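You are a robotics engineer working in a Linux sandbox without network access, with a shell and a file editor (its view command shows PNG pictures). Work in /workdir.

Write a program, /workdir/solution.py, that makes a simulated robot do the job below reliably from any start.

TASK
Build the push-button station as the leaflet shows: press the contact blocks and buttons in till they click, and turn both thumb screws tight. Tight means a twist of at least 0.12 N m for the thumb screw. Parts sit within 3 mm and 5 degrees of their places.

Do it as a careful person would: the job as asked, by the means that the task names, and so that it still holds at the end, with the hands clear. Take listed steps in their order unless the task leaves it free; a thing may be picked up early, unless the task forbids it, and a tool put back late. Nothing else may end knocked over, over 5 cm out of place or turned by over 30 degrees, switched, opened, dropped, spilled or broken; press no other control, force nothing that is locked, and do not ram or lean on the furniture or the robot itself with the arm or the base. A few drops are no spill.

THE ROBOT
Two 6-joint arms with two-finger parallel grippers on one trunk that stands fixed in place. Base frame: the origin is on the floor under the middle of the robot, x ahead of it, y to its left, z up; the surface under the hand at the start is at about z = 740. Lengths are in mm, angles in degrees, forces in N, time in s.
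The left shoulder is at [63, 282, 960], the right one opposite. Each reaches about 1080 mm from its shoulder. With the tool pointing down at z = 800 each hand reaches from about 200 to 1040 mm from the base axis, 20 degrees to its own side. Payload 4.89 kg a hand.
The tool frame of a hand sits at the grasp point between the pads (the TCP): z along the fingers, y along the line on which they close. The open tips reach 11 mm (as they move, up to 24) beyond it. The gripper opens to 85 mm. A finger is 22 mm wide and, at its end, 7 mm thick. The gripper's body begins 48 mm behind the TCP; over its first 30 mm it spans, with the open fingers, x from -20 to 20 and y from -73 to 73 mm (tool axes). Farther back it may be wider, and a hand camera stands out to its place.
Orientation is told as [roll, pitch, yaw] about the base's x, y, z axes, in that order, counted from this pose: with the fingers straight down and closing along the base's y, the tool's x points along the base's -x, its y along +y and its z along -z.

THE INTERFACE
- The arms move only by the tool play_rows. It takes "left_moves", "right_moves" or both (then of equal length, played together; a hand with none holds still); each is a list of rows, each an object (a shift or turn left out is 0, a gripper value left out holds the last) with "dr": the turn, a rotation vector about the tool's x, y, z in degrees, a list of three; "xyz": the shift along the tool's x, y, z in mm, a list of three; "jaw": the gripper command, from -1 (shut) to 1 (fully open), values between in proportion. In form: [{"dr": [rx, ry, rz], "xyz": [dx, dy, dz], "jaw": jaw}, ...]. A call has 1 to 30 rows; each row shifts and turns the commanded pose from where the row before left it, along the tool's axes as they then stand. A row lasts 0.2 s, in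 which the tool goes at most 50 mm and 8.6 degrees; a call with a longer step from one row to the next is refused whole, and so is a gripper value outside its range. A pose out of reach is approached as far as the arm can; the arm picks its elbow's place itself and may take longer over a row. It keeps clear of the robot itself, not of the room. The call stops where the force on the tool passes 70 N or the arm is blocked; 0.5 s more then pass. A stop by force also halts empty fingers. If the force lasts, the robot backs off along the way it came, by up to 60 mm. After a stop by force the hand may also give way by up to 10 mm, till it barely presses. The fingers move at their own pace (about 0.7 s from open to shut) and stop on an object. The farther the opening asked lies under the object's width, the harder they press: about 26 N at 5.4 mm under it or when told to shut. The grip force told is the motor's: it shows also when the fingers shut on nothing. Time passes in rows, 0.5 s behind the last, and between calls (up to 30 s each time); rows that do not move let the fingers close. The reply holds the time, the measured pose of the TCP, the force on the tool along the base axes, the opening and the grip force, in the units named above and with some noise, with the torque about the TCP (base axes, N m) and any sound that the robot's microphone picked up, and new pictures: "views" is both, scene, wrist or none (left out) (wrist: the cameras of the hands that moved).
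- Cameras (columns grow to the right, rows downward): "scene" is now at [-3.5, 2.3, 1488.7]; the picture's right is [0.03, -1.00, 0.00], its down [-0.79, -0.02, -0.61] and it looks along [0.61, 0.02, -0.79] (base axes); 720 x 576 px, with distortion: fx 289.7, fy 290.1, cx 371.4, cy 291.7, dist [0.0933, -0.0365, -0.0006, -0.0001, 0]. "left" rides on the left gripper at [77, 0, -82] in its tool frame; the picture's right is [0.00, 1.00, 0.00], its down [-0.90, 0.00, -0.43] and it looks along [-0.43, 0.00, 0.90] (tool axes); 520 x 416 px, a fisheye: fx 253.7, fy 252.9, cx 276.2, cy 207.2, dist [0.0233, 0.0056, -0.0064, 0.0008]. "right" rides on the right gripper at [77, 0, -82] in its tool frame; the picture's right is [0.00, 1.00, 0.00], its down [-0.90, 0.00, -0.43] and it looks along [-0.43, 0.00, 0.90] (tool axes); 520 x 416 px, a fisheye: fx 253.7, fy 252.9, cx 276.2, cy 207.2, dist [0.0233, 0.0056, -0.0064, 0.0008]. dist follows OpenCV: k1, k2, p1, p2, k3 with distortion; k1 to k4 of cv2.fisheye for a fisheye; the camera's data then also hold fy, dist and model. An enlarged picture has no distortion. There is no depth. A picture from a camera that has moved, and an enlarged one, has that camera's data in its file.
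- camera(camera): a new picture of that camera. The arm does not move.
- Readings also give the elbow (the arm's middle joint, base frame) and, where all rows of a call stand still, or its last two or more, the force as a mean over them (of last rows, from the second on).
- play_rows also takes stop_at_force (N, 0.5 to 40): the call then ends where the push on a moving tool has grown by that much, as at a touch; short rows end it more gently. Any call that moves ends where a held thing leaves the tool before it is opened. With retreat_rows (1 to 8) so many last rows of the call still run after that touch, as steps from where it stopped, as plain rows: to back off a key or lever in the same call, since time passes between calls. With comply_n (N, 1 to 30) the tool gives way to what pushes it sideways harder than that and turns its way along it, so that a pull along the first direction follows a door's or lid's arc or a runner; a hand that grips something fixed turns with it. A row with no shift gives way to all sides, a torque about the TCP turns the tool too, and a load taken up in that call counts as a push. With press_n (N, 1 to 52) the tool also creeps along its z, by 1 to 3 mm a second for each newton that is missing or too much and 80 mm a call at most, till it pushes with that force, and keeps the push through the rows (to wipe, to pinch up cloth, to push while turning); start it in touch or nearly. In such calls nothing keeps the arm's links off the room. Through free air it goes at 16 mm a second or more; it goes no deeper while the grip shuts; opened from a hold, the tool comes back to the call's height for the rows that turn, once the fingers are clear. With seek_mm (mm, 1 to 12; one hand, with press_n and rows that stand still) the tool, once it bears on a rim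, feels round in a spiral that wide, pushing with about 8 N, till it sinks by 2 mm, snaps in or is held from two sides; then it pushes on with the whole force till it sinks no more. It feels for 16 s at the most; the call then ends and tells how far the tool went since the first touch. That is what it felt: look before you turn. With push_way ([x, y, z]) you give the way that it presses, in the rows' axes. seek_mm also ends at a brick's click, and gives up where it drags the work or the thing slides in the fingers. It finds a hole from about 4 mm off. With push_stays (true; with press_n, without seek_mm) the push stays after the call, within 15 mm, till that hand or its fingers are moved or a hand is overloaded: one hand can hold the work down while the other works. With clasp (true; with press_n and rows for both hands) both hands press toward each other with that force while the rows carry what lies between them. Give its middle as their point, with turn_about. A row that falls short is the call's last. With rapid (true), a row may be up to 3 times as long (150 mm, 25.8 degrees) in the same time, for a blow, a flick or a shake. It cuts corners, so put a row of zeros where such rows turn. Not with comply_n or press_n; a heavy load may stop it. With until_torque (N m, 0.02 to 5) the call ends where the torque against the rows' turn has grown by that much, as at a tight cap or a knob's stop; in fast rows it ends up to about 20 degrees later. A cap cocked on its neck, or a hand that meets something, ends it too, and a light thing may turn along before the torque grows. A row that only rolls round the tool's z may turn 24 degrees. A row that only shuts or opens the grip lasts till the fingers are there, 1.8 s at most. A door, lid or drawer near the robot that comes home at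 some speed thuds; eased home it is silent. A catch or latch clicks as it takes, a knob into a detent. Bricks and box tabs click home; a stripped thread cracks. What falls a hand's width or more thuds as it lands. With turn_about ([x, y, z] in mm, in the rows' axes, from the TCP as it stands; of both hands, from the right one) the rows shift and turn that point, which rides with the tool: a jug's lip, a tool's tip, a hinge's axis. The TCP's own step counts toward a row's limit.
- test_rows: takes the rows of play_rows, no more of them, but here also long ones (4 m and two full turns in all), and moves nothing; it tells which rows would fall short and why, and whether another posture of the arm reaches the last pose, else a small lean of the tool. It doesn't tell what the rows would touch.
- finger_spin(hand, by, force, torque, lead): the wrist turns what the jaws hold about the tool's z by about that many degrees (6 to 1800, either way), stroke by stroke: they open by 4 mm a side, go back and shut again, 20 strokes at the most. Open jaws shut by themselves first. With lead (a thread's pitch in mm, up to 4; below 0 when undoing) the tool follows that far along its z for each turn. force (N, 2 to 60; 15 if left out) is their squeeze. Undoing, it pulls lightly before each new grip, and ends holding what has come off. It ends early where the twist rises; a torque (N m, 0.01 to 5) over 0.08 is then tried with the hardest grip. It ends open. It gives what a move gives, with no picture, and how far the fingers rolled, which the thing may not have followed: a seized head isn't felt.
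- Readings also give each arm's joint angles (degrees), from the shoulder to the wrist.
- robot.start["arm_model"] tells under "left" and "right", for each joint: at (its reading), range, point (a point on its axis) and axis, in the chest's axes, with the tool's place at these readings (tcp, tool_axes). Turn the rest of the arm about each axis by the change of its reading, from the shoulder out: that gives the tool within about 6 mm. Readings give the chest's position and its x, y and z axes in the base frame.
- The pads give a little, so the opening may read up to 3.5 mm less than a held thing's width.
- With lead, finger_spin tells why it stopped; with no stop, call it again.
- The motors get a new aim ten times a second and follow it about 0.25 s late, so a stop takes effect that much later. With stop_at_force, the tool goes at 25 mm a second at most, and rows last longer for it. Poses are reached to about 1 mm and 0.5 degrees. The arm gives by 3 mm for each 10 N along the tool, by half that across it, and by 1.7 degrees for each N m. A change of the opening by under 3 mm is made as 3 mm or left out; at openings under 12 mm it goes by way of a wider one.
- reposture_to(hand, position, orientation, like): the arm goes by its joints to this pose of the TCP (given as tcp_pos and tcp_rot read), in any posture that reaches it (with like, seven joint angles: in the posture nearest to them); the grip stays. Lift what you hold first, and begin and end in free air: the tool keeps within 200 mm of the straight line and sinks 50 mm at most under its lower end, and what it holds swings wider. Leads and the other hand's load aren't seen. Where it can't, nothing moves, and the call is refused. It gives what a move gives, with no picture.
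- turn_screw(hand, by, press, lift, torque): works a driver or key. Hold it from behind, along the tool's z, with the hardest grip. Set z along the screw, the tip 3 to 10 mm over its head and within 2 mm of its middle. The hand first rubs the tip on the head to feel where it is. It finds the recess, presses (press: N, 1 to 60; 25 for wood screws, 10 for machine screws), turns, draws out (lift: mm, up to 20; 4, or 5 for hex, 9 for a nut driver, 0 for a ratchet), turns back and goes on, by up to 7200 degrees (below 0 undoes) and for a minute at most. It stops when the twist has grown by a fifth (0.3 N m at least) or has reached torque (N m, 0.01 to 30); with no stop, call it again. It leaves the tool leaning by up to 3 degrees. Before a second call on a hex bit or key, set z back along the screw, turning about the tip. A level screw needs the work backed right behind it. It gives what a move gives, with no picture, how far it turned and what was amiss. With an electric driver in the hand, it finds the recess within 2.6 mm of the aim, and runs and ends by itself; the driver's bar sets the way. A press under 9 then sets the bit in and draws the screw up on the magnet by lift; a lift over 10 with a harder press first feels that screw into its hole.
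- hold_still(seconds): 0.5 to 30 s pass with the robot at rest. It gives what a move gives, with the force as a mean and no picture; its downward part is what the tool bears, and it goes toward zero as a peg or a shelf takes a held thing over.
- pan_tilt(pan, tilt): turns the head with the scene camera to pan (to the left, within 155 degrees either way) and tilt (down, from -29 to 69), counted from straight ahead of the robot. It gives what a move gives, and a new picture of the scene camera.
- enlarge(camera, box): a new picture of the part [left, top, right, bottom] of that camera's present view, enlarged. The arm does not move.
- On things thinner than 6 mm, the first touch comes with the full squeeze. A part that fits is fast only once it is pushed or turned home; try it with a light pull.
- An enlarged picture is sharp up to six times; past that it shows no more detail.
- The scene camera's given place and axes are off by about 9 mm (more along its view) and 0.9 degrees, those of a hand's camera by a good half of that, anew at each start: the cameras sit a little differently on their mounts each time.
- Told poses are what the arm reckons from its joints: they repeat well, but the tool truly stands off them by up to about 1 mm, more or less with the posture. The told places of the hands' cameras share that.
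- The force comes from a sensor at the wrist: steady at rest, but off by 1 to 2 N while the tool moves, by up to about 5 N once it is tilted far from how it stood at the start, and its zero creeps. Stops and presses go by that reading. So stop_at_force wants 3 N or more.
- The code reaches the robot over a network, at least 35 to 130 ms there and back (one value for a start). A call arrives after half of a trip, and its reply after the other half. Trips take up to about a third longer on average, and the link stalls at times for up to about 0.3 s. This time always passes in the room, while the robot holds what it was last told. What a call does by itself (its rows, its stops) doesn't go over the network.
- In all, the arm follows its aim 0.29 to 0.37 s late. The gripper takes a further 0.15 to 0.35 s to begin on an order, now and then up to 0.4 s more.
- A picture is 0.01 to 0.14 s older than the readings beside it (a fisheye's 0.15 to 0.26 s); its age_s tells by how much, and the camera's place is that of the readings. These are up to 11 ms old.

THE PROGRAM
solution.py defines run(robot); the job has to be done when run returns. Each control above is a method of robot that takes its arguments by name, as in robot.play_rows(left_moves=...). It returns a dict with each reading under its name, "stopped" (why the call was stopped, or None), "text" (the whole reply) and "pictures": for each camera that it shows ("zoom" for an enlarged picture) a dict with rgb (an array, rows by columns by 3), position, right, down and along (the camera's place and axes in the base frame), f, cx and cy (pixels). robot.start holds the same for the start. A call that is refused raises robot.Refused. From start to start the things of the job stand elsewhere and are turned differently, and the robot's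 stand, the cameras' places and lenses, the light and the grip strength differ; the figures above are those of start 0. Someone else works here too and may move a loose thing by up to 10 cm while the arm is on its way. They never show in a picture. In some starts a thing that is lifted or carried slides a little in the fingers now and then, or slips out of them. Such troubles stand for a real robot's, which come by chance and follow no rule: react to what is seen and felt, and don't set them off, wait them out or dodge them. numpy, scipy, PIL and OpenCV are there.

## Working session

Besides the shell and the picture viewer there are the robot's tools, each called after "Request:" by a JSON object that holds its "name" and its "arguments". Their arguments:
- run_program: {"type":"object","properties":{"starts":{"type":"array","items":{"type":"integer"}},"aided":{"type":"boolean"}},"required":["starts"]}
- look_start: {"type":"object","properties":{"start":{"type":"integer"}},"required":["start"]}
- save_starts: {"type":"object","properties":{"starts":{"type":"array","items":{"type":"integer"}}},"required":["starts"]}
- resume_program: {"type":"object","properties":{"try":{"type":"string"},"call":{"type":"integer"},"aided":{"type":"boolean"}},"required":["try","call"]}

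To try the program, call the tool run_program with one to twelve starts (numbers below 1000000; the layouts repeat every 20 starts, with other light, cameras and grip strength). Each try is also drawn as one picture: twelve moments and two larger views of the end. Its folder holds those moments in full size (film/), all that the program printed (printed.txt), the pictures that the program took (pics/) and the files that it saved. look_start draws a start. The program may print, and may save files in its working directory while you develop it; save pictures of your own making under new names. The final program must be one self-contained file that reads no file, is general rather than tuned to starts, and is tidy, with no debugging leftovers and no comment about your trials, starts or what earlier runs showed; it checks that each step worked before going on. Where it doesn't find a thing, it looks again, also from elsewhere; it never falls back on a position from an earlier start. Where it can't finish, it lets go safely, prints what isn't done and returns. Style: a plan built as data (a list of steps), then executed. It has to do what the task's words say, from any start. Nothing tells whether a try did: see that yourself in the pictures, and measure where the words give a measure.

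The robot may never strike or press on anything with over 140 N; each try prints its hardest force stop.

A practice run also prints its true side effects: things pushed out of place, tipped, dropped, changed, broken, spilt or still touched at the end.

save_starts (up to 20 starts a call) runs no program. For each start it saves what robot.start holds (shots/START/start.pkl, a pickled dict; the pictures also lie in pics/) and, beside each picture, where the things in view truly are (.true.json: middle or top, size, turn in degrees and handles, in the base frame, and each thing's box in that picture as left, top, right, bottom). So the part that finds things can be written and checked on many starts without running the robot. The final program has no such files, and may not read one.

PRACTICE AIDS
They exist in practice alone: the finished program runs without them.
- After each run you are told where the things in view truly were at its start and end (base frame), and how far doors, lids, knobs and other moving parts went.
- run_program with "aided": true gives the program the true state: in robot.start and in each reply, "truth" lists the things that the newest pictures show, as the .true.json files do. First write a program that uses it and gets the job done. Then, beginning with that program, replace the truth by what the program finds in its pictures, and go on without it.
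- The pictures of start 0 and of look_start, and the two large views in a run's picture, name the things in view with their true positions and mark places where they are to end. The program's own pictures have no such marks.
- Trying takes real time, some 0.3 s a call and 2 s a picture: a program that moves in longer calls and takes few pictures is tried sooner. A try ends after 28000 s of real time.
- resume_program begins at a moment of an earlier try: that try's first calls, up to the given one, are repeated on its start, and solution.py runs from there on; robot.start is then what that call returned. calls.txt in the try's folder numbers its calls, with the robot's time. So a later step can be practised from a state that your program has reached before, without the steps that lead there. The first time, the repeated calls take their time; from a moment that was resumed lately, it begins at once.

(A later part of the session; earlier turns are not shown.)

```bash
cd /workdir; cat dev/p2_parts.py
```

```text
# ---------------------------------------------------------------- the parts

FLOOR, RIM, DECK = 4.0, 22.0, 48.0
SEATS = (-63.0, -21.0, 21.0, 63.0)
HOLES = (-102.0, 102.0)
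SIDES = (-1, 1)
ROUND = 15

# tips: where the finger tips go, in the part's frame. use: "fit" puts the part in, "pass" leaves its top
# free for the other hand, "lift" only gets it out of a tight spot.
Grip = namedtuple("Grip", "use tips width")


class Kind:
    """A sort of thing.

    shape: its solids, with z up from the middle of its foot; the first one is what gives it away.
    period: the turn about z after which it looks the same.
    leans: the turns from upright in which it can rest on the table, the usual one first.
    grips: the ways to hold it, the one for fitting it first.
    """

    def __init__(self, name, shape, period=360, leans=(Z * 0,), grips=(), patch=None):
        self.name, self.shape, self.period, self.grips = name, shape, period, grips
        self.colour, self.middle = shape[0].colour, shape[0].points.mean(axis=0)
        self.patch = patch or tuple(np.ptp(shape[0].points, axis=0)[:2])
        self.oblong = self.patch[0] > 1.5 * self.patch[1]
        self.skin = np.vstack([solid.skin() for solid in shape if solid.hides])
        corners = np.vstack([solid.points for solid in shape])
        self.height = corners[:, 2].max()
        self.rests = [Pose(Z * -(corners @ turn(lean)[2]).min(), turn(lean)) for lean in leans]


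class Thing:
    def __init__(self, kind, pose, score=0.0):
        self.kind, self.pose, self.score = kind, pose, score

    @property
    def shape(self):
        return placed(self.kind.shape, self.pose)

    @property
    def skin(self):
        return self.pose(self.kind.skin)

    @property
    def middle(self):
        return self.pose(self.kind.middle)

    def near(self, point, within):
        return np.linalg.norm(self.skin - point, axis=1).min() < within


def grip(use, point, along, across, width):
    """Finger tips at the point, the fingers pointing along one axis and closing along the other."""
    return Grip(use, Pose(point, np.column_stack([np.cross(across, along), across, along])), width)


def block(colour):
    shape = [Solid(colour, box(both(5.8), both(14.8), (0,)) + box(both(7), both(16), (1.2, 25))),
             Solid("black", box(both(3), both(4), (25, 28)))]
    grips = [grip("fit", (0, 0, 13), -Z, X, 14), grip("pass", (4, 0, 12.5), X, Y, 32),
             grip("pass", (0, 5, 1), -Y, X, 14), grip("pass", (0, 0, 10), Z, X, 14),
             grip("lift", (3, 0, 14), X, Z, 27), grip("lift", (0, 0, 13), -Z, Y, 32),
             grip("lift", (0, 0, 12), Z, Y, 32), grip("lift", (0, 4, 12.5), -Y, X, 14)]
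    return Kind(colour + " block", shape, 180, (Y * 90, Z * 0, X * 90), grips, patch=(27, 27))


BARREL = Solid("black", drum((20, 0), (22, 1), (22, 14)))


def button(colour):
    shape = [Solid(colour, drum((25, 22.5), (25, 31.5), (23, 32.7), (12, 33))), Solid("black", drum((30, 14), (30, 19.5))),
             BARREL, Solid("white", drum((30, 19.5), (30, 21.5), (28, 22.5)), shiny=True)]
    grips = [grip("fit", (0, 0, 24), -Z, X, 25), grip("pass", (7, 0, 9), X, Y, 30), grip("pass", (0, 0, 10), Z, Y, 22)]
    return Kind(colour + " button", shape, ROUND, (Z * 0, Y * 73, Y * 180), grips)


def mushroom():
    shape = [Solid("red", drum((34, 28), (40, 30), (40, 37), (36, 41), (22, 43.3), (8, 44))),
             Solid("black", drum((30, 14), (30, 22))), BARREL, Solid(None, drum((18, 22), (18, 28)))]
    grips = [grip("fit", (0, 0, 28), -Z, X, 39.5), grip("pass", (6, 0, 10), X, Y, 30), grip("pass", (0, 0, 10), Z, Y, 22),
             grip("lift", (5, 0, 34), X, Y, 39.5)]
    return Kind("mushroom button", shape, ROUND, (Z * 0, Y * 73, Y * 180), grips)


def screw():
    shape = [Solid("black", drum((17.7, 16), (17.7, 30))), Solid("grey", drum((5, 0), (5, 16), sides=12))]
    grips = [grip("fit", (0, 0, 22.5), -Z, X, 17.7), grip("pass", (3, 0, 10), X, Y, 17.7), grip("pass", (0, 0, 11), Z, Y, 5)]
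    kind = Kind("thumb screw", shape, ROUND, (Z * 0, Y * 90, Y * 180), grips)
    kind.rests[0] = Pose(Z * 4)
    return kind


def lid():
    shape = [Solid("yellow", box(both(115), both(29), (0, 26)), hides=False),
             Solid(None, box(both(115), both(29), (0, 22)))]
    for x, colour in zip(SEATS, ("green", "blue", "white", "red")):
        shape.append(Solid(colour, box(both(15, x), (-26, -19), (26.01,))))
        shape.append(Solid("grey", drum((22.8, 22.2), (22.8, 26), x=x), bore=True))
    shape += [Solid("grey", drum((6.2, 22.2), (6.2, 26), x=x, sides=16), bore=True) for x in HOLES]
    grips = [grip("fit", (x, 0, 8), -Z, Y, 58) for x in (0, -30, 30)]
    return Kind("lid", shape, grips=grips)


def base():
    shape = [Solid("grey", box(both(115), both(29), (0, RIM)), hides=False),
             Solid("grey", [(-x, y, z + 12) for y, z, x in drum((15, 115), (15, 128), (9, 132), sides=12)])]
    for end, hole in zip(SIDES, HOLES):
        shape += [Solid(None, box(both(115), (26.5 * end, 29 * end), (0, RIM))),
                  Solid("grey", box((94.5 * end, 110 * end), both(12), (FLOOR, 43.4))),
                  Solid("black", drum((5.7, 43.41), x=hole, sides=16))]
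        shape += [Solid("grey", box((100.5 * end, 112.7 * end), (15.5 * side, 26 * side), (FLOOR, 29))
                        + box((103.5 * end, 109.7 * end), (18.5 * side, 23 * side), (34,))) for side in SIDES]
    for x, colour in zip(SEATS, ("green", "green", "green", "red")):
        shape.append(Solid(colour, box(both(6, x), both(14), (FLOOR,))))
        for side in SIDES:
            shape += [Solid(None, box((x + 7.3 * side, x + 10 * side), both(12), (FLOOR - 1, FLOOR + 4))),
                      Solid(None, box(both(5, x), (16.3 * side, 19 * side), (FLOOR - 1, FLOOR + 4)))]
    return Kind("base", shape)


GREEN_BLOCK, RED_BLOCK = block("green"), block("red")
GREEN_BUTTON, BLUE_BUTTON, WHITE_BUTTON = button("green"), button("blue"), button("white")
MUSHROOM, SCREW, LID, BASE = mushroom(), screw(), lid(), base()
STAND = Kind("screw stand", [Solid("white", box(both(45), both(20), (0, 20)))], 180)
LEAFLET = Kind("leaflet", [Solid("white", box(both(210), (0, 2), (0,)) + box(both(210), (135, 137), (265,)))])


def tip_of(opening):
    """How far the finger tips stand beyond the TCP."""
    return float(np.sqrt(57.5 ** 2 - (opening / 2 - 5.7) ** 2) - 33.2)


@functools.lru_cache(maxsize=None)
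def fingers(opening):
    """The two fingers in the tool frame."""
    tip, half = tip_of(opening), opening / 2
    shape = []
    for side in SIDES:
        def slab(width, inner, outer, z):
            return box(both(width), (side * inner, side * outer), (z,))
        shape += [Solid(None, slab(11, half, half + 7.5, tip) + slab(11, half, half + 7.5, tip - 38)),
                  Solid(None, slab(8, half + 7, half + 14, tip - 16) + slab(8, half + 7, half + 14, tip - 38)),
                  Solid(None, slab(19.5, half + 2, half + 14, tip - 38) + slab(19.5, half + 2, half + 32, tip - 51)
                        + slab(19.5, 4, half + 32, -52))]
    return shape


BODY = [Solid(None, box(both(20), both(48), (-48, -78))),
        Solid(None, drum((86, -78), (90, -190), sides=12)),
        Solid(None, drum((125, -190), (125, -310), sides=12)),
        Solid(None, box((20, 98), both(20), (-112, -72)))]


# ---------------------------------------------------------------- finding things

CELL = 3.0
SURE = 0.42
EXPLAINED_BY = {"white": ("white", "grey", "black"), "black": ("grey", "black")}

Area = namedtuple("Area", "cells usable")


def area_between(low, high, edge=None):
    """A grid of table points between two corners; usable are those within the table's edge."""
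    cells = np.stack(np.meshgrid(*(np.arange(a, b, CELL) for a, b in zip(low, high)), indexing="ij"), axis=-1)
    usable = np.ones(cells.shape[:2], bool) if edge is None else (cells @ edge[:, :2].T + edge[:, 2]).max(axis=-1) < 0
    return Area(cells, usable)


def laid_out(view, image, area, height):
    """A map of the picture laid out on the area, as if all it shows lay at this height."""
    uv = view.project(np.dstack([area.cells, np.full(area.usable.shape, TABLE + height)])).astype(np.float32)
    return cv2.remap(image, uv, None, cv2.INTER_LINEAR, borderMode=cv2.BORDER_CONSTANT) * area.usable


def silhouette(view, solids, margin):
    mask = np.zeros(view.size[::-1], np.uint8)
    for solid in solids:
        hull = cv2.convexHull(np.clip(view.project(solid.points), -1e4, 1e4).astype(np.int32))
        cv2.fillConvexPoly(mask, hull, 1)
        cv2.polylines(mask, [hull], True, 1, min(1 + 2 * int(margin * view.scale(solid.points[0])), 99))
    return mask


def unexplained(view, kind, known, margin, rest=0.0):
    """Where the picture shows the kind's colour; where known things account for it, only the rest of it."""
    explained = [solid for thing in known for solid in thing.shape
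                 if thing.kind is LEAFLET or solid.colour in EXPLAINED_BY.get(kind.colour, (kind.colour,))]
    return view.maps[kind.colour] * (1 - (1 - rest) * silhouette(view, explained, margin)) * (1 - silhouette(view, view.covers, 3))


def patches(view, kind, area, known, count):
    """Up to count places, as (point, heading), that show a patch of the kind's colour and size."""
    height = kind.rests[0](kind.middle)[2]
    plan = laid_out(view, unexplained(view, kind, known, 3), area, height)
    half = np.array(kind.patch) / 2
    ticks = np.arange(-int(length(half) / CELL) - 6, int(length(half) / CELL) + 7) * CELL
    offsets = np.stack(np.meshgrid(ticks, ticks, indexing="ij"), axis=-1)
    yaws, answers = np.arange(0, 180 if kind.oblong else 1, 6), []
    for yaw in yaws:
        outside = (np.abs(offsets @ turn(Z * yaw)[:2, :2]) - half).max(axis=-1)
        inner, ring = outside < 0, (outside > 6) & (outside < 15)
        kernel = (inner / inner.sum() - ring / ring.sum()).astype(np.float32)
        answers.append(cv2.filter2D(plan, -1, kernel, borderType=cv2.BORDER_CONSTANT))
    best, found = np.max(answers, axis=0), []
    while len(found) < count and best.max() > 0.14:
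        cell = np.unravel_index(best.argmax(), best.shape)
        found.append((np.append(area.cells[cell], TABLE + height), yaws[np.argmax([a[cell] for a in answers])]))
        best[np.linalg.norm(area.cells - area.cells[cell], axis=-1) < 1.5 * half[1] + 8] = 0
    return found


def likeness(views, thing, covers=()):
    """From about 0 (nothing there) to 1: how well the pictures show this thing at its pose."""
    scores = []
    for view in views:
        scale = view.scale(thing.middle)
        line = outline(view, thing.shape, covers, spacing=max(scale, 2))
        if len(line.points) >= 10:
            scores.append(contrast(view, line, [(0, 0, 0)], (max(scale, 1.5), max(2.5 * scale, 3)))[0])
    return float(sum(scores) / max(len(scores), len(views) - 1, 1))


def refitted(views, thing, covers=(), free=ON_TABLE, reach=3.0):
    centred = Pose(thing.middle, thing.pose.R)
    found = fit(views, placed(thing.kind.shape, Pose(-thing.kind.middle)), centred, free, covers=covers, reach=reach)
    thing = Thing(thing.kind, found @ Pose(-thing.kind.middle))
    thing.score = likeness(views, thing, covers)
    return thing


def centred_on(point, kind, axes):
    return Pose(point, axes) @ Pose(-kind.middle)


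def identify(view, kind, point, yaw, covers):
    """The way to rest on the table that best matches a patch; the kind's usual one wins a close call."""
    pixel, matches = view.project(point), []
    benefit = 0.2 / max(view.scale(point), 1)

    def merit(thing):
        return thing.score + benefit * np.allclose(thing.pose.R[2], kind.rests[0].R[2])

    for rest in kind.rests:
        if kind.oblong:
            yaws = [yaw + half + off for half in range(0, kind.period, 180) for off in (-3, 0, 3)]
        else:
            yaws = range(0, kind.period if abs(rest.R[2, 2]) > 0.99 else 360, 15)
        middle = view.on_level(pixel, TABLE + rest(kind.middle)[2])
        poses = [centred_on(middle, kind, turn(Z * angle) @ rest.R) for angle in yaws]
        matches += [Thing(kind, pose, score) for score, pose in search([view], kind.shape, poses, 9 if kind.oblong else 6, covers)[:4]]
    best = sorted(matches, key=merit, reverse=True)[:5]
    return max((refitted([view], thing, covers) for thing in best if merit(thing) >= merit(best[0]) - 0.2), key=merit)


def covers_near(things, point, within=45.0):
    return [solid for thing in things if thing.near(point, within) for solid in thing.shape if solid.hides]


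def find(view, wanted, area, known=(), covers=(), doubts=()):
    """The things that rest on the table within the area, beside those known. wanted tells how many of each kind.

    doubts are things that were looked for closely in vain; a match there has to be very good.
    """
    wanted, found = Counter(wanted), []

    def merit(thing):
        return thing.score - 0.3 * sum(doubt.kind is thing.kind and length(doubt.middle - thing.middle) < 20 for doubt in doubts)

    for kind in list(wanted):
        rivals = [other for other in wanted if (other.colour, other.oblong) == (kind.colour, kind.oblong)]
        if not wanted[kind]:
            continue
        others, options = [*known, *found], []
        for point, yaw in patches(view, kind, area, others, sum(wanted[rival] for rival in rivals) + 1 + len(doubts)):
            near = [*covers, *covers_near(others, point)]
            options.append(max((identify(view, rival, point, yaw, near) for rival in rivals), key=merit))
        for thing in sorted(options, key=merit, reverse=True):
            if merit(thing) > SURE and wanted[thing.kind] and all(length(thing.middle - other.middle) > 15 for other in found):
                wanted[thing.kind] -= 1
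                found.append(thing)
    return found


def clumps(views, kind, point, radius, known):
    """Up to two places in space, as (point, long axis), where all views show the kind's colour."""
    ticks = np.arange(-radius, radius + 1, 4.0)
    grid = np.stack(np.meshgrid(point[0] + ticks, point[1] + ticks, TABLE + np.arange(4, 90, 4.0), indexing="ij"), axis=-1)
    votes = np.ones(grid.shape[:3])
    for view in views:
        uv = view.project(grid)
        blurred = cv2.GaussianBlur(unexplained(view, kind, known, 1, rest=0.25), (0, 0), 4 * view.scale(point))
        votes *= (0.03 + sample(blurred, uv) * view.shows(uv)) ** (1 / len(views))
    found = []
    while len(found) < 2 and votes.max() > 0.3:
        labels, _ = ndimage.label(votes > 0.6 * votes.max())
        points = grid[labels == labels.flat[votes.argmax()]]
        if kind.oblong:
            points = grid[votes > 0.6 * votes.max()]
        middle = points.mean(axis=0)
        found.append((middle, np.linalg.svd(points - middle, full_matrices=False)[2][0]))
        votes[np.linalg.norm((grid - middle)[..., :2], axis=-1) < kind.patch[0] * 0.8] = 0
    return found


def attitudes(kind, axis):
    """Axes that cover the ways in which a thing can lie; an oblong one lies along the given axis."""
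    if kind.oblong:
        return [turn(Z * (bearing(axis) + half + yaw)) @ turn(Y * pitch) @ turn(X * roll) for half in (0, 180)
                for yaw in (-3, 3) for pitch in (-12, -6, 0, 6, 12) for roll in range(-48, 49, 12)]
    return [turn(Z * yaw) @ turn(Y * tilt) @ turn(Z * spin) for tilt in range(0, 181, 18)
            for yaw in np.linspace(0, 360, 1 + int(19 * np.sin(np.radians(tilt))), endpoint=False)
            for spin in range(0, kind.period, 20)]


def find_anyhow(views, kind, point, radius, known):
    """A thing of this kind near the point, however it lies and on whatever; None if there is none."""
    area = area_between(point[:2] - radius, point[:2] + radius)
    resting = [thing for view in views for thing in find(view, [kind], area, known)]
    matches = [refitted(views, thing, covers_near(known, thing.middle)) for thing in resting]
    for thing in matches:
        thing.score += 0.05
    for middle, axis in clumps(views, kind, point, radius, known):
        covers = covers_near(known, middle, kind.patch[0] / 2 + 30)
        step = 4 if kind.oblong else 2.5
        poses = [centred_on(middle, kind, axes) for axes in attitudes(kind, axis)]
        poses = [pose for _, pose in search(views, kind.shape, poses, 3 * step, (), step, (X, Y, Z))[:60]]
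        for _, pose in search(views, kind.shape, poses, 2 * step, covers, step, (X, Y, Z))[:8]:
            matches.append(refitted(views, refitted(views, Thing(kind, pose), covers, ANYHOW, 1.5 * step), covers, ANYHOW, 2))

    def apart(thing):
        points = np.vstack([thing.shape[0].points, thing.middle])
        deepest = min([solid.distance(points).min() for solid in covers_near(known, thing.middle)], default=0)
        return min(deepest, points[:, 2].min() - TABLE)

    return max((thing for thing in matches if thing.score > SURE and apart(thing) > -5), key=lambda thing: thing.score, default=None)
```

```bash
cd /workdir; cat dev/p3_robot.py
```

```text
# ---------------------------------------------------------------- the robot

class Setback(Exception):
    """Something did not go as planned; the step may be tried again."""


class Unreachable(Setback):
    """This hand cannot get there."""


class Link:
    """The robot, its newest readings and the sounds heard since they were last cleared."""

    def __init__(self, robot):
        self.robot, self.readings, self.sounds = robot, dict(robot.start), ""

    def call(self, control, **arguments):
        try:
            reply = getattr(self.robot, control)(**arguments)
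        except self.robot.Refused as refusal:
            raise Setback(f"{control} was refused: {refusal}") from None
        self.readings.update(reply)
        self.sounds += str(reply.get("heard", ""))
        return reply


def camera_of(picture):
    axes = np.column_stack([picture["right"], picture["down"], picture["along"]])
    return Pose(picture["position"], Rotation.from_matrix(axes).as_matrix())


class Head:
    """The scene camera, turned to the table."""

    def __init__(self, link):
        self.link, self.error = link, Pose()
        self.whole = link.call("pan_tilt", pan=0, tilt=55)["pictures"]["scene"]

    def look(self):
        """Enlargements of the table, side by side, as one view."""
        whole = self.whole
        local = camera_of(whole).inverse()(box(WORK_X, WORK_Y, (TABLE,)))
        uv = (whole["cx"], whole["cy"]) + whole["f"] * local[:, :2] / local[:, 2:]
        size = np.array(whole["rgb"].shape[1::-1])
        low, high = np.maximum(uv.min(axis=0) - 8, 0), np.minimum(uv.max(axis=0) + 8, size)
        middle = (low[0] + high[0]) / 2
        tiles = [self.link.call("enlarge", camera="scene", box=[int(a), int(low[1]), int(b), int(high[1])])["pictures"]["zoom"]
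                 for a, b in ((low[0], middle + 6), (middle - 6, high[0]))]
        first = tiles[0]
        zoom = first["f"] / tiles[1]["f"]
        shift = np.array([first["cx"], first["cy"]]) - zoom * np.array([tiles[1]["cx"], tiles[1]["cy"]])
        canvas = (int(shift[0] + zoom * tiles[1]["rgb"].shape[1]), first["rgb"].shape[0])
        rgb = cv2.warpAffine(tiles[1]["rgb"], np.column_stack([zoom * np.eye(2), shift]), canvas, borderMode=cv2.BORDER_REPLICATE)
        seam = int(shift[0] + first["rgb"].shape[1]) // 2
        rgb[:, :seam] = first["rgb"][:, :seam]
        return View(dict(first, rgb=rgb), camera_of(first) @ self.error, table_tint(rgb))

    def correct(self, things):
        """Learns how the camera sits on its mount from things whose places a hand camera has measured."""
        view, pixels, points = self.look(), [], []
        for thing in things:
            _, start = search([view], thing.kind.shape, [thing.pose @ Pose(R=turn(Z * yaw)) for yaw in (-2, 0, 2)], 35, step=2)[0]
            pixels.append(view.project(refitted([view], Thing(thing.kind, start)).shape[0].points))
            points.append(thing.shape[0].points)

        def misses(change):
            camera = view.camera @ Pose(change[:3], turn(change[3:]))
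            return np.append(view.project(points, camera) - pixels, change / (9, 9, 12, 0.9, 0.9, 0.9))

        change = least_squares(misses, np.zeros(6), loss="soft_l1").x
        self.error = self.error @ Pose(change[:3], turn(change[3:]))


WORK_X, WORK_Y = (225.0, 900.0), (-540.0, 540.0)
SHOULDER, WRIST_BEHIND, WRIST_ASIDE = (60.0, 420.0), 242.0, 134.0
SPAN = (295.0, 885.0)

# How far a load may sit off where it is thought to be: along and about the tool's axes.
FROM_TABLE = (0.3, 0.5, 2.5, 0.2, 0.7, 0.2)
FROM_HAND = (0.8, 0.5, 1.5, 0.3, 2.0, 0.3)
UNSURE = (2.5, 0.5, 2.5, 0.3, 6.0, 0.3)


class Hand:
    """One arm with its gripper and camera. load is the thing it holds, with its pose in the tool frame."""

    def __init__(self, link, side):
        self.link, self.side = link, side
        self.load, self.grip, self.leeway, self.fumbles = None, None, UNSURE, 0
        self.sign = 1 if side == "left" else -1
        self.shoulder = np.array(SHOULDER) * (1, self.sign)
        self.home = Pose((400, 310 * self.sign, 1280), tool_axes(0))
        self.whole = link.robot.start["pictures"][side]
        self.mount = self.pose.inverse() @ camera_of(self.whole)
        self.tint = table_tint(self.whole["rgb"])

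    @property
    def pose(self):
        angles = self.link.readings[self.side + "_tcp_rot"]
        return Pose(self.link.readings[self.side + "_tcp_pos"],
                    Rotation.from_euler("xyz", angles, degrees=True).as_matrix() @ FINGERS_DOWN)

    @property
    def opening(self):
        return float(self.link.readings[self.side + "_gripper_width"])

    @property
    def held(self):
        """The load as a thing in the base frame."""
        return Thing(self.load.kind, self.pose @ self.load.pose)

    def span(self, point):
        return length(point[:2] - self.shoulder)

    def reaches(self, point, stretch=0):
        return SPAN[0] - stretch < self.span(point) < SPAN[1] + stretch

    def within_span(self, pose):
        """The pose, drawn toward or away from the shoulder as far as the wrist needs."""
        out = pose(Z * -WRIST_BEHIND)[:2] - self.shoulder
        return pose.shifted(np.append(out * (np.clip(length(out), *SPAN) / length(out) - 1), 0))

    def solids(self, opening=None):
        shape = fingers(round(self.opening if opening is None else opening)) + BODY
        return shape + ([solid for solid in self.load.shape if solid.colour and solid.bulky] if self.load else [])

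    def room(self, pose, points, opening=None):
        """How near the hand and its load would come to these points, up to 30 mm; -30 if the hand met the table."""
        solids = self.solids(opening)
        if min(pose(solid.points)[:, 2].min() for solid in solids if not solid.colour) < TABLE + 1:
            return -30.0
        local = pose.inverse()(points)
        local = local[(np.abs(local - (0, 0, -110)) < (165, 130, 230)).all(axis=1)]
        return min(solid.distance(local).min(initial=30.0) for solid in solids)

    def wrist(self, pose):
        """A pose's lean from straight down, its yaw, and its roll from the middle of the wrist's range."""
        axis = np.cross(-Z, pose.R[:, 2])
        lean = axis / max(length(axis), 1e-9) * np.degrees(np.arctan2(length(axis), -pose.R[2, 2]))
        out = pose(Z * -WRIST_BEHIND)[:2] - self.shoulder
        middle = bearing(out) + self.sign * np.degrees(np.arcsin(min(WRIST_ASIDE / length(out), 1)))
        roll = wrap(Pose(R=turn(-lean) @ pose.R).yaw - middle)
        return lean, middle + roll, roll

    def course(self, way, step, swing, first=None):
        """Poses from the present one along the way, so that the wrist stays within its range."""
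        poses = [first or self.pose]
        for goal in way:
            start = poses[-1]
            (lean0, yaw0, _), (lean1, yaw1, _) = self.wrist(start), self.wrist(goal)
            count = int(max(length(goal.p - start.p) / step, np.hypot(yaw1 - yaw0, length(lean1 - lean0)) / swing)) + 1
            poses += [Pose(start.p + t * (goal.p - start.p), turn(lean0 + t * (lean1 - lean0)) @ tool_axes(yaw0 + t * (yaw1 - yaw0)))
                      for t in np.arange(1, count + 1) / count]
        return poses

    def rows(self, way, step, swing=8.0):
        poses = self.course(way, step, swing)
        steps = [a.inverse() @ b for a, b in zip(poses, poses[1:])]
        return [{"xyz": step.p.tolist(), "dr": turn_of(step.R).tolist()} for step in steps]

    def can_follow(self, way):
        reply = self.link.call("test_rows", **{self.side + "_moves": self.rows(way, 150, 40)[:30]})
        return "fall short" not in reply["text"]

    def play(self, rows, **options):
        """Plays rows; returns why they were stopped, or None."""
        for first in range(0, len(rows), 30):
            stopped = self.link.call("play_rows", **{self.side + "_moves": rows[first:first + 30]}, **options)["stopped"]
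            if self.load and not self.holds():
                name, self.load = self.load.kind.name, None
                raise Setback(f"the {name} slipped out of the {self.side} hand")
            if stopped:
                return stopped
        return None

    def holds(self):
        width = self.grip.width
        return width - min(4.5, 0.7 * width) < self.opening < width + 3

    def follow(self, way, within=1.5, opening=None, step=None):
        """Goes through free air along the way and ends at rest, within so many mm of its last pose if it can."""
        for _ in range(3):
            rows = self.rows(way, step or (30 if self.load else 45)) + [{}]
            if opening is not None:
                rows[0]["jaw"] = float(opening) / 42.5 - 1
            stopped = self.play(rows)
            if stopped:
                raise Setback(f"the {self.side} hand was held up: {stopped}")
            way, miss = way[-1:], way[-1].inverse() @ self.pose
            if length(miss.p) < within and length(turn_of(miss.R)) < max(within, 0.6):
                return
        if length(miss.p) > 4 or length(turn_of(miss.R)) > 3:
            raise Unreachable(f"the {self.side} hand does not get there")

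    def feel(self, goal, step=4.0):
        """Goes slowly to the goal or till it touches; returns how far it stayed short."""
        self.play(self.rows([goal], step) + [{}], stop_at_force=5)
        return length(self.pose.p - goal.p)

    def press(self, force, seek=None):
        """Pushes along the fingers; with seek it first feels round for the way in."""
        self.play([{}] * (2 if seek else 10), press_n=force, **({"seek_mm": seek} if seek else {}))

    def open(self, opening):
        self.load = None
        self.play([{"jaw": min(float(opening) / 42.5 - 1, 1.0)}])

    def shut(self):
        self.play([{"jaw": -1.0}])

    def back_off(self, by=35.0):
        """Draws the hand back along its fingers."""
        self.play(self.rows([self.pose @ Pose(Z * -by)], 12) + [{}])

    def let_go(self, back=35.0):
        self.open(self.opening + 7)
        self.back_off(back)

    def take(self, thing, grip, leeway):
        """Shuts on a thing, which centres it between the fingers."""
        self.grip, self.leeway, self.fumbles = grip, leeway, 0
        self.shut()
        if not self.holds():
            found = self.opening
            self.open(max(found, grip.width) + 7)
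            raise Setback(f"the fingers met {found:.0f} mm instead of the {thing.kind.name}")
        tips = self.pose.inverse() @ thing.pose @ grip.tips
        pitch = np.degrees(np.arctan2(tips.R[0, 2], tips.R[2, 2]))
        squared = Pose(tips.p * (1, 0, 1), turn(Y * pitch) @ turn(Z * (180 if tips.R[1, 1] < 0 else 0)))
        self.load = Thing(thing.kind, squared @ grip.tips.inverse())

    def look(self, point, width):
        """An enlarged picture of so many mm round a point."""
        camera = self.pose @ self.mount
        local = camera.inverse()(point)
        aside = max(length(local[:2]), 1e-6)
        middle = (self.whole["cx"], self.whole["cy"]) + self.whole["f"] * np.arctan2(aside, local[2]) * local[:2] / aside
        size = np.array(self.whole["rgb"].shape[1::-1])
        half = min(self.whole["f"] * np.arctan(width / 2 / length(local)), size.min() / 2 - 1)
        middle = np.clip(middle, half, size - half)
        picture = self.link.call("enlarge", camera=self.side, box=[int(v) for v in (*(middle - half), *(middle + half))])
        covers = placed(fingers(round(self.opening)) + BODY[:1], self.pose)
        return View(picture["pictures"]["zoom"], camera, self.tint, covers)

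    def check_load(self, view):
        """Measures how the load sits; it can slide along the pads and turn between them."""
        kind, tool = self.load.kind, self.pose
        pivot = tool @ Pose(Z * (tip_of(self.opening) - 6))
        offset = pivot.inverse() @ self.held.pose
        shape = placed(kind.shape, offset)

        def sitting(start):
            found = fit([view], shape, start, self.leeway, tool.R, reach=2.0)
            thing, moved = Thing(kind, found @ offset), pivot.inverse() @ found
            thing.score = likeness([view], thing)
            return thing.score - 0.03 * length(np.append(moved.p, turn_of(moved.R)) / self.leeway), thing

        slid = search([view], shape, [pivot], 12, ways=tool.R.T[2:])
        turned = search([view], shape, [pivot @ Pose(R=turn(Y * pitch)) for pitch in range(-40, 41, 10)], 10, ways=tool.R.T[::2])
        _, best = max(map(sitting, [pivot] + [pose for _, pose in slid + turned[:4]]), key=lambda entry: entry[0])
        if best.score < 0.25:
            raise Setback(f"the {kind.name} does not sit in the fingers as it should")
        self.load.pose = tool.inverse() @ best.pose
```

```bash
cd /workdir; cat dev/p4_bench.py
```

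```text
# ---------------------------------------------------------------- the table

CARRY_HEIGHTS = (55.0, 75.0, 100.0, 160.0)
THREE_SIDES = ((0, 30, -30), (115, 90, 140), (-115, -90, -140))


def assembled(fitted):
    """The station as a kind of its own, with these parts in their places."""
    parts = [solid for kind, place in fitted for solid in placed(kind.shape, place)]
    if not any(kind is LID for kind, _ in fitted):
        return Kind("station", BASE.shape + parts)
    outside = [solid for solid in parts if solid.points[:, 2].max() > 40]
    return Kind("station", outside + BASE.shape[:2] + [Solid(None, BASE.shape[0].points)])


def tool_at(grip, pitch=0, flip=0, shallower=0):
    """The TCP's pose in a part's frame for this grip."""
    return grip.tips @ Pose(R=turn(Y * pitch) @ turn(Z * flip)) @ Pose(Z * -(tip_of(grip.width) + shallower))


def lean_of(pose):
    """How far the fingers point away from straight down."""
    return float(np.degrees(np.arccos(np.clip(-pose.R[2, 2], -1, 1))))


def grasps(thing):
    """The ways to take a thing from above: (cost, the thing turned to suit, grip, TCP in the thing's frame)."""
    found = []
    for yaw, (number, grip), pitch, flip, shallower in itertools.product(
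            range(0, 360, thing.kind.period), enumerate(thing.kind.grips), (0, -20, 20), (0, 180), (0, 4)):
        turned, tool = Thing(thing.kind, thing.pose @ Pose(R=turn(Z * yaw))), tool_at(grip, pitch, flip, shallower)
        lean = lean_of(turned.pose @ tool)
        if lean < 45:
            cost = 3 * lean + 10 * abs(pitch) + 50 * shallower + 60 * number + 400 * (grip.use == "lift")
            found.append((cost, turned, grip, tool))
    return sorted(found, key=lambda entry: entry[0])[:200]


class Bench:
    """The robot and what it knows of the things on the table. It is wary once a step has had a setback."""

    def __init__(self, robot, parts):
        self.link = Link(robot)
        self.hands = [Hand(self.link, "left"), Hand(self.link, "right")]
        self.head = Head(self.link)
        self.loose, self.fitted = Counter(parts), []
        self.station, self.things, self.doubts = None, [], []
        self.edge, self.clutter = None, np.empty((0, 3))
        self.wary, self.whim = False, np.random.default_rng(0)

    @property
    def holder(self):
        return next((hand for hand in self.hands if hand.load), None)

    def other(self, hand):
        return self.hands[hand is self.hands[0]]

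    def handiest(self, point):
        """Both hands, the one that gets to the point more easily first."""
        return sorted(self.hands, key=lambda hand: (not hand.reaches(point), hand.span(point)))

    def replace(self, thing, by=None):
        self.things = [other for other in self.things if other is not thing] + ([by] if by else [])
        if thing is self.station and by:
            self.station = by

    def add_to_station(self, kind, place):
        self.loose[kind] -= 1
        self.fitted.append((kind, place))
        self.replace(self.station, Thing(assembled(self.fitted), self.station.pose))

    # -- looking

    def survey(self):
        """Takes the hands out of the way and finds everything with the scene camera."""
        for hand in self.hands:
            self.park(hand)
        view = self.head.look()
        corners = tuple(zip(WORK_X, WORK_Y))
        bare = ndimage.binary_opening(laid_out(view, view.maps["table"], area_between(*corners), 0) > 0.5, np.ones((15, 15)))
        if bare.sum() < 100:
            raise Setback("the table is not in sight")
        self.edge = ConvexHull(area_between(*corners).cells[bare]).equations
        area = area_between(*corners, self.edge)

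        known = []
        for thing in self.things:
            again = refitted([view], thing, covers_near([other for other in self.things if other is not thing], thing.middle))
            if again.score > SURE - 0.2 * (thing.kind is LEAFLET) and length(again.middle - thing.middle) < 6:
                known.append(thing)
        if not any(thing.kind is LEAFLET for thing in known):
            poses = [level(760, 0, TABLE, yaw) for yaw in range(-120, -59, 5)]
            known += [refitted([view], Thing(LEAFLET, pose), reach=10)
                      for score, pose in search([view], LEAFLET.shape, poses, 300, step=10)[:1] if score > 0.25]
        station = self.station.kind if self.station else assembled([])
        order = ("yellow", "grey", "green", "red", "blue", "white", "black")
        missing = Counter([station, STAND]) + self.loose - Counter(thing.kind for thing in known)
        missing = dict(sorted(missing.items(), key=lambda item: (order.index(item[0].colour), not item[0].oblong)))
        self.things = known + find(view, missing, area, known, doubts=self.doubts)
        self.station = next((thing for thing in self.things if thing.kind is station), self.station)
        if self.station is None:
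            raise Setback("the base is not in sight")
        self.replace(self.station, self.station)

        unknown = (1 - view.maps["table"]) * (1 - silhouette(view, [s for thing in self.things for s in thing.shape], 9))
        inside = Area(area.cells, ndimage.binary_erosion(area.usable, iterations=6))
        cells = area.cells[::2, ::2][ndimage.binary_opening(laid_out(view, unknown, inside, 15) > 0.6, np.ones((4, 4)))[::2, ::2]]
        self.clutter = np.vstack([np.column_stack([cells, np.full(len(cells), TABLE + z)]) for z in (10, 30, 50, 70)])

    def look_down_on(self, hand, point, size, rolls=range(-135, 136, 45)):
        """Takes the hand camera above a point and looks at so many mm round it."""
        self.park(self.other(hand))
        _, yaw, roll = hand.wrist(Pose(point, tool_axes(0)))
        above = np.append(point[:2], max(point[2], TABLE + 20) + 25 + 0.3 * size + 30 * bool(hand.load))
        options = []
        for turned, ahead in itertools.product(rolls, (70 - 0.15 * size, 0)):
            axes = tool_axes(yaw - roll + turned)
            options.append([hand.within_span(Pose(above - ahead * axes[:, 0], axes))])
        self.go(hand, options, None if hand.load else 85, costs=[0, 150] * len(rolls))
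        return hand.look(point, size)

    def measure(self, hand, thing, within=30.0):
        """Finds a thing on the table again with the hand's camera; None if it is not there."""
        radius = thing.kind.patch[0] / 2 + within + 15
        view = self.look_down_on(hand, thing.middle, 2 * radius)
        area = area_between(thing.middle[:2] - radius, thing.middle[:2] + radius, self.edge)
        others = [other for other in self.things if other is not thing]
        wanted = {**{kind: 0 for kind in +self.loose}, thing.kind: 1}
        found = next(iter(find(view, wanted, area, others, hand.held.shape if hand.load else ())), None)
        self.replace(thing, found)
        return found

    def locate(self, hand, kind, point, radius):
        """Looks from three sides for a thing of this kind, however it lies; None if there is none."""
        views = [self.look_down_on(hand, point, 2 * radius + 20, rolls) for rolls in THREE_SIDES]
        found = find_anyhow(views, kind, point, radius, self.things)
        self.replace(None, found)
        return found

    def hunt(self, kind):
        """Searches the table with the hand cameras for a part that the scene camera does not show."""
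        spots = [np.array([x, y, TABLE + 20]) for x in (370, 560, 750) for y in range(-400, 401, 200)]
        for spot in sorted(spots, key=lambda spot: length(spot - self.station.middle)):
            try:
                if self.locate(self.handiest(spot)[0], kind, spot, 130):
                    return
            except Unreachable:
                continue
        raise Setback(f"the {kind.name} is nowhere to be seen")

    def calibrate(self, hand, thing):
        """Learns how the hand's camera sits on its mount by viewing one thing from three sides."""
        sights, corners = [], thing.kind.shape[0].points
        for rolls in THREE_SIDES:
            view = self.look_down_on(hand, thing.middle, thing.kind.patch[0] + 100, rolls)
            poses = [thing.pose @ Pose(R=turn(Z * (half + off))) for half in (0, 180) for off in (-3, 0, 3)]
            matches = [Thing(thing.kind, pose) for _, pose in search([view], thing.kind.shape, poses, 40, step=2.5)[:4]]
            for reach in (6, 2):
                matches = [refitted([view], match, free=NEARLY_LEVEL, reach=reach) for match in matches]
            best = max(matches, key=lambda match: match.score)
            if best.score < SURE:
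                raise Setback(f"the {thing.kind.name} is not where it was seen")
            sights.append((view.camera, (view.camera.inverse() @ best.pose)(corners)))
        start = level(*best.pose.p[:2], TABLE, best.pose.yaw)

        def misses(x):
            error, true = Pose(x[:3], turn(x[3:6])), (start @ level(x[6], x[7], 0, x[8]))(corners)
            return np.append([(camera @ error)(seen) - true for camera, seen in sights], x[:6] / (12, 12, 12, 1, 1, 1))

        x = least_squares(misses, np.zeros(9)).x
        if np.sqrt(np.mean(misses(x) ** 2)) > 1.2:
            raise Setback(f"the views of the {thing.kind.name} do not agree")
        hand.mount = hand.mount @ Pose(x[:3], turn(x[3:6]))
        found = Thing(thing.kind, start @ level(x[6], x[7], 0, x[8]))
        self.replace(thing, found)
        return found

    # -- moving

    def obstacles(self, ignore=None):
        return np.vstack([self.clutter] + [thing.skin for thing in self.things if thing is not ignore])

    def route(self, hand, goal):
        """A way to the goal: up, across above all things, round the leaflet if need be, and down."""
        start, points = hand.pose, self.obstacles()
        if length((goal.p - start.p)[:2]) < 12 and length(turn_of(start.R.T @ goal.R)) < 8:
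            return [goal]
        corners, ways = np.vstack([solid.points for solid in hand.solids()]), []
        for height in CARRY_HEIGHTS:
            up, over = (hand.within_span(pose.shifted(Z * max(TABLE + height - pose(corners)[:, 2].min(), 0))) for pose in (start, goal))
            back = [pose.shifted(X * min(560 - pose.p[0], 0)) for pose in (up, over)]
            for way in ([up, over], [up, *back, over]):
                room = min(hand.room(pose, points, None if hand.load else 85) for pose in hand.course(way[1:], 15, 12, up))
                if room > 12:
                    return way + [goal]
                ways.append((room, way + [goal]))
        return max(ways, key=lambda entry: entry[0])[1]

    def go(self, hand, options, opening=None, ignore=None, costs=None):
        """Each option is a list of poses to take in turn. Goes to the first pose of the best; returns its number."""
        points, yaw = self.obstacles(ignore), hand.wrist(hand.pose)[1]
        openings, ranked = np.broadcast_to(opening, len(options)), []
        for number, poses in enumerate(options):
            room = min(hand.room(pose, points, openings[number]) for pose in poses)
            roll = max(abs(hand.wrist(pose)[2]) for pose in poses)
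            cost = 40 * max(8 - room, 0) + 200 * max(1 - room, 0) + 3 * max(roll - 125, 0) + abs(hand.wrist(poses[0])[1] - yaw) / 3
            if room > -3 and roll < 168:
                ranked.append((cost + (costs[number] if costs else 0) + self.wary * self.whim.uniform(0, 60), number))
        for _, number in sorted(ranked)[:12]:
            way = self.route(hand, options[number][0])
            if hand.can_follow(way + options[number][1:]):
                hand.follow(way, opening=openings[number])
                return number
        raise Unreachable(f"the {hand.side} hand has no clear way there")

    def park(self, hand):
        if length(hand.pose.p - hand.home.p) > 20:
            hand.follow(self.route(hand, hand.home), within=4)

    def clear_spots(self, near, room):
        """Points of the bare table that both hands reach, as (cost, point), the handiest first."""
        spots = np.array([spot for spot in itertools.product(range(360, 661, 30), range(-240, 241, 30), [TABLE])
                          if all(hand.reaches(np.array(spot), -30) for hand in self.hands)])
        lacking = [room - cKDTree(self.obstacles()[:, :2]).query(spots[:, :2])[0],
                   130 - cKDTree(self.station.skin[:, :2]).query(spots[:, :2])[0],
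                   170 + (spots[:, :2] @ self.edge[:, :2].T + self.edge[:, 2]).max(axis=1)]
        costs = np.linalg.norm(spots - near, axis=1) / 4 + (10, 5, 5) @ np.maximum(lacking, 0)
        return [(costs[k], spots[k]) for k in np.argsort(costs)[:15]]

    # -- handling

    def grasp(self, hand, found):
        """Takes a thing that has been measured closely and lifts it clear."""
        self.park(self.other(hand))
        choices, options = grasps(found), []
        clear = max(found.skin[:, 2].max() + 15, TABLE + 52)
        for _, turned, grip, tool in choices:
            goal = turned.pose @ tool
            back = (clear - goal(Z * tip_of(grip.width))[2]) / goal.R[2, 2]
            options.append([goal @ Pose(Z * back * share) for share in (1, 0.5, 0)])
        openings = [grip.width + 9 for _, _, grip, _ in choices]
        number = self.go(hand, options, openings, found, [choice[0] for choice in choices])
        (_, turned, grip, tool), approach = choices[number], options[number][2].inverse() @ options[number][0]

        self.replace(found)
        view = hand.look(found.middle, found.kind.patch[0] + 60)
        turned = refitted([view], turned, covers_near(self.things, found.middle), reach=2.5)
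        if turned.score < 0.6 * found.score:
            raise Setback(f"the {found.kind.name} has been moved")
        goal = turned.pose @ tool
        hand.follow([goal @ approach], within=0.8)
        if hand.feel(goal) > 4:
            raise Setback(f"the fingers met something beside the {found.kind.name}")
        hand.take(turned, grip, FROM_TABLE if turned.pose.R[2, 2] > 0.9999 else UNSURE)
        hand.play(hand.rows([goal @ approach], 8))

    def pick(self, kind, fitters):
        """Picks up the part of this kind that is nearest to the station, so that it can end in one of these hands."""
        def hands_for(thing):
            upright = thing.pose.R[2, 2] > 0.7
            return sorted(self.handiest(thing.middle), key=lambda hand: (
                not hand.reaches(thing.middle, 25), (hand if upright else self.other(hand)) not in fitters))

        if not any(thing.kind is kind for thing in self.things):
            self.hunt(kind)
        seen = min((thing for thing in self.things if thing.kind is kind), key=lambda thing: length(thing.middle - self.station.middle))
        if self.wary:
            self.replace(seen)
            found = self.locate(hands_for(seen)[0], kind, seen.middle, kind.patch[0] / 2 + 35)
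        else:
            found = self.measure(hands_for(seen)[0], seen)
        if found is None:
            self.doubts.append(seen)
            raise Setback(f"the {kind.name} is not where it was seen")
        first, second = hands_for(found)
        try:
            self.grasp(first, found)
        except Unreachable:
            self.grasp(second, found)

    def hand_over(self, giver):
        """Rights a part by passing it to the other hand, which takes it by its top."""
        taker, kind, top = self.other(giver), giver.load.kind, giver.load.pose.R[:, 2]
        self.park(taker)
        lean = np.clip(90 - np.degrees(np.arccos(np.clip(top[2], -1, 1))) / 2, 35, 90)
        axes = max((turn(X * -giver.sign * lean) @ tool_axes(yaw) for yaw in (90, -90)), key=lambda axes: (axes @ (top + 0.1 * X))[2])
        heights = (75, 130) if lean < 60 else (150, 200)
        choices = [(cost + 8 * height, spot + Z * height) for cost, spot in self.clear_spots(giver.pose.p, 70) for height in heights]
        self.go(giver, [[Pose(point, axes) @ Pose(-giver.load.middle)] for _, point in choices], costs=[cost for cost, _ in choices])
        giver.leeway = UNSURE
        giver.check_load(giver.look(giver.held.middle, kind.patch[0] + 45))

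        part, grip = giver.held, kind.grips[0]
        goals = [part.pose @ tool_at(grip, flip=flip) for flip in (0, 180)]
        goal = goals[self.go(taker, [[goal @ Pose(Z * -70), goal] for goal in goals], grip.width + 13)]
        taker.follow([goal @ Pose(Z * -25)], within=0.8, step=15)
        if taker.feel(goal) > 2:
            raise Setback(f"the {taker.side} hand did not get round the {kind.name}")
        taker.take(part, grip, FROM_HAND)
        giver.let_go(55)
        self.park(giver)

    def set_down(self, hand):
        """Puts the load on a free spot of the table that both hands reach."""
        self.park(self.other(hand))
        corners = np.vstack([solid.points for solid in hand.solids()])
        height = max(corners[:, 2].max(), tip_of(hand.opening) + 2)
        choices = [(cost, Pose(spot + Z * height, tool_axes(yaw)))
                   for cost, spot in self.clear_spots(hand.pose.p, 60) for yaw in range(0, 360, 30)]
        number = self.go(hand, [[pose.shifted(Z * 55), pose] for _, pose in choices], costs=[cost for cost, _ in choices])
        hand.feel(choices[number][1].shifted(Z * -1))
        hand.let_go(55)

    def fetch(self, kind, fitters):
        """Gets a part of this kind into one of these hands, held by its top; returns that hand."""
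        for _ in range(4):
            if not self.holder:
                self.pick(kind, fitters)
            if self.holder.grip.use == "pass" and self.other(self.holder) in fitters and self.holder.fumbles < 3:
                self.hand_over(self.holder)
            if self.holder.grip.use == "fit" and self.holder in fitters and self.holder.fumbles < 3:
                return self.holder
            self.set_down(self.holder)
            self.survey()
        raise Setback(f"the {kind.name} could not be got into the right hold")
```

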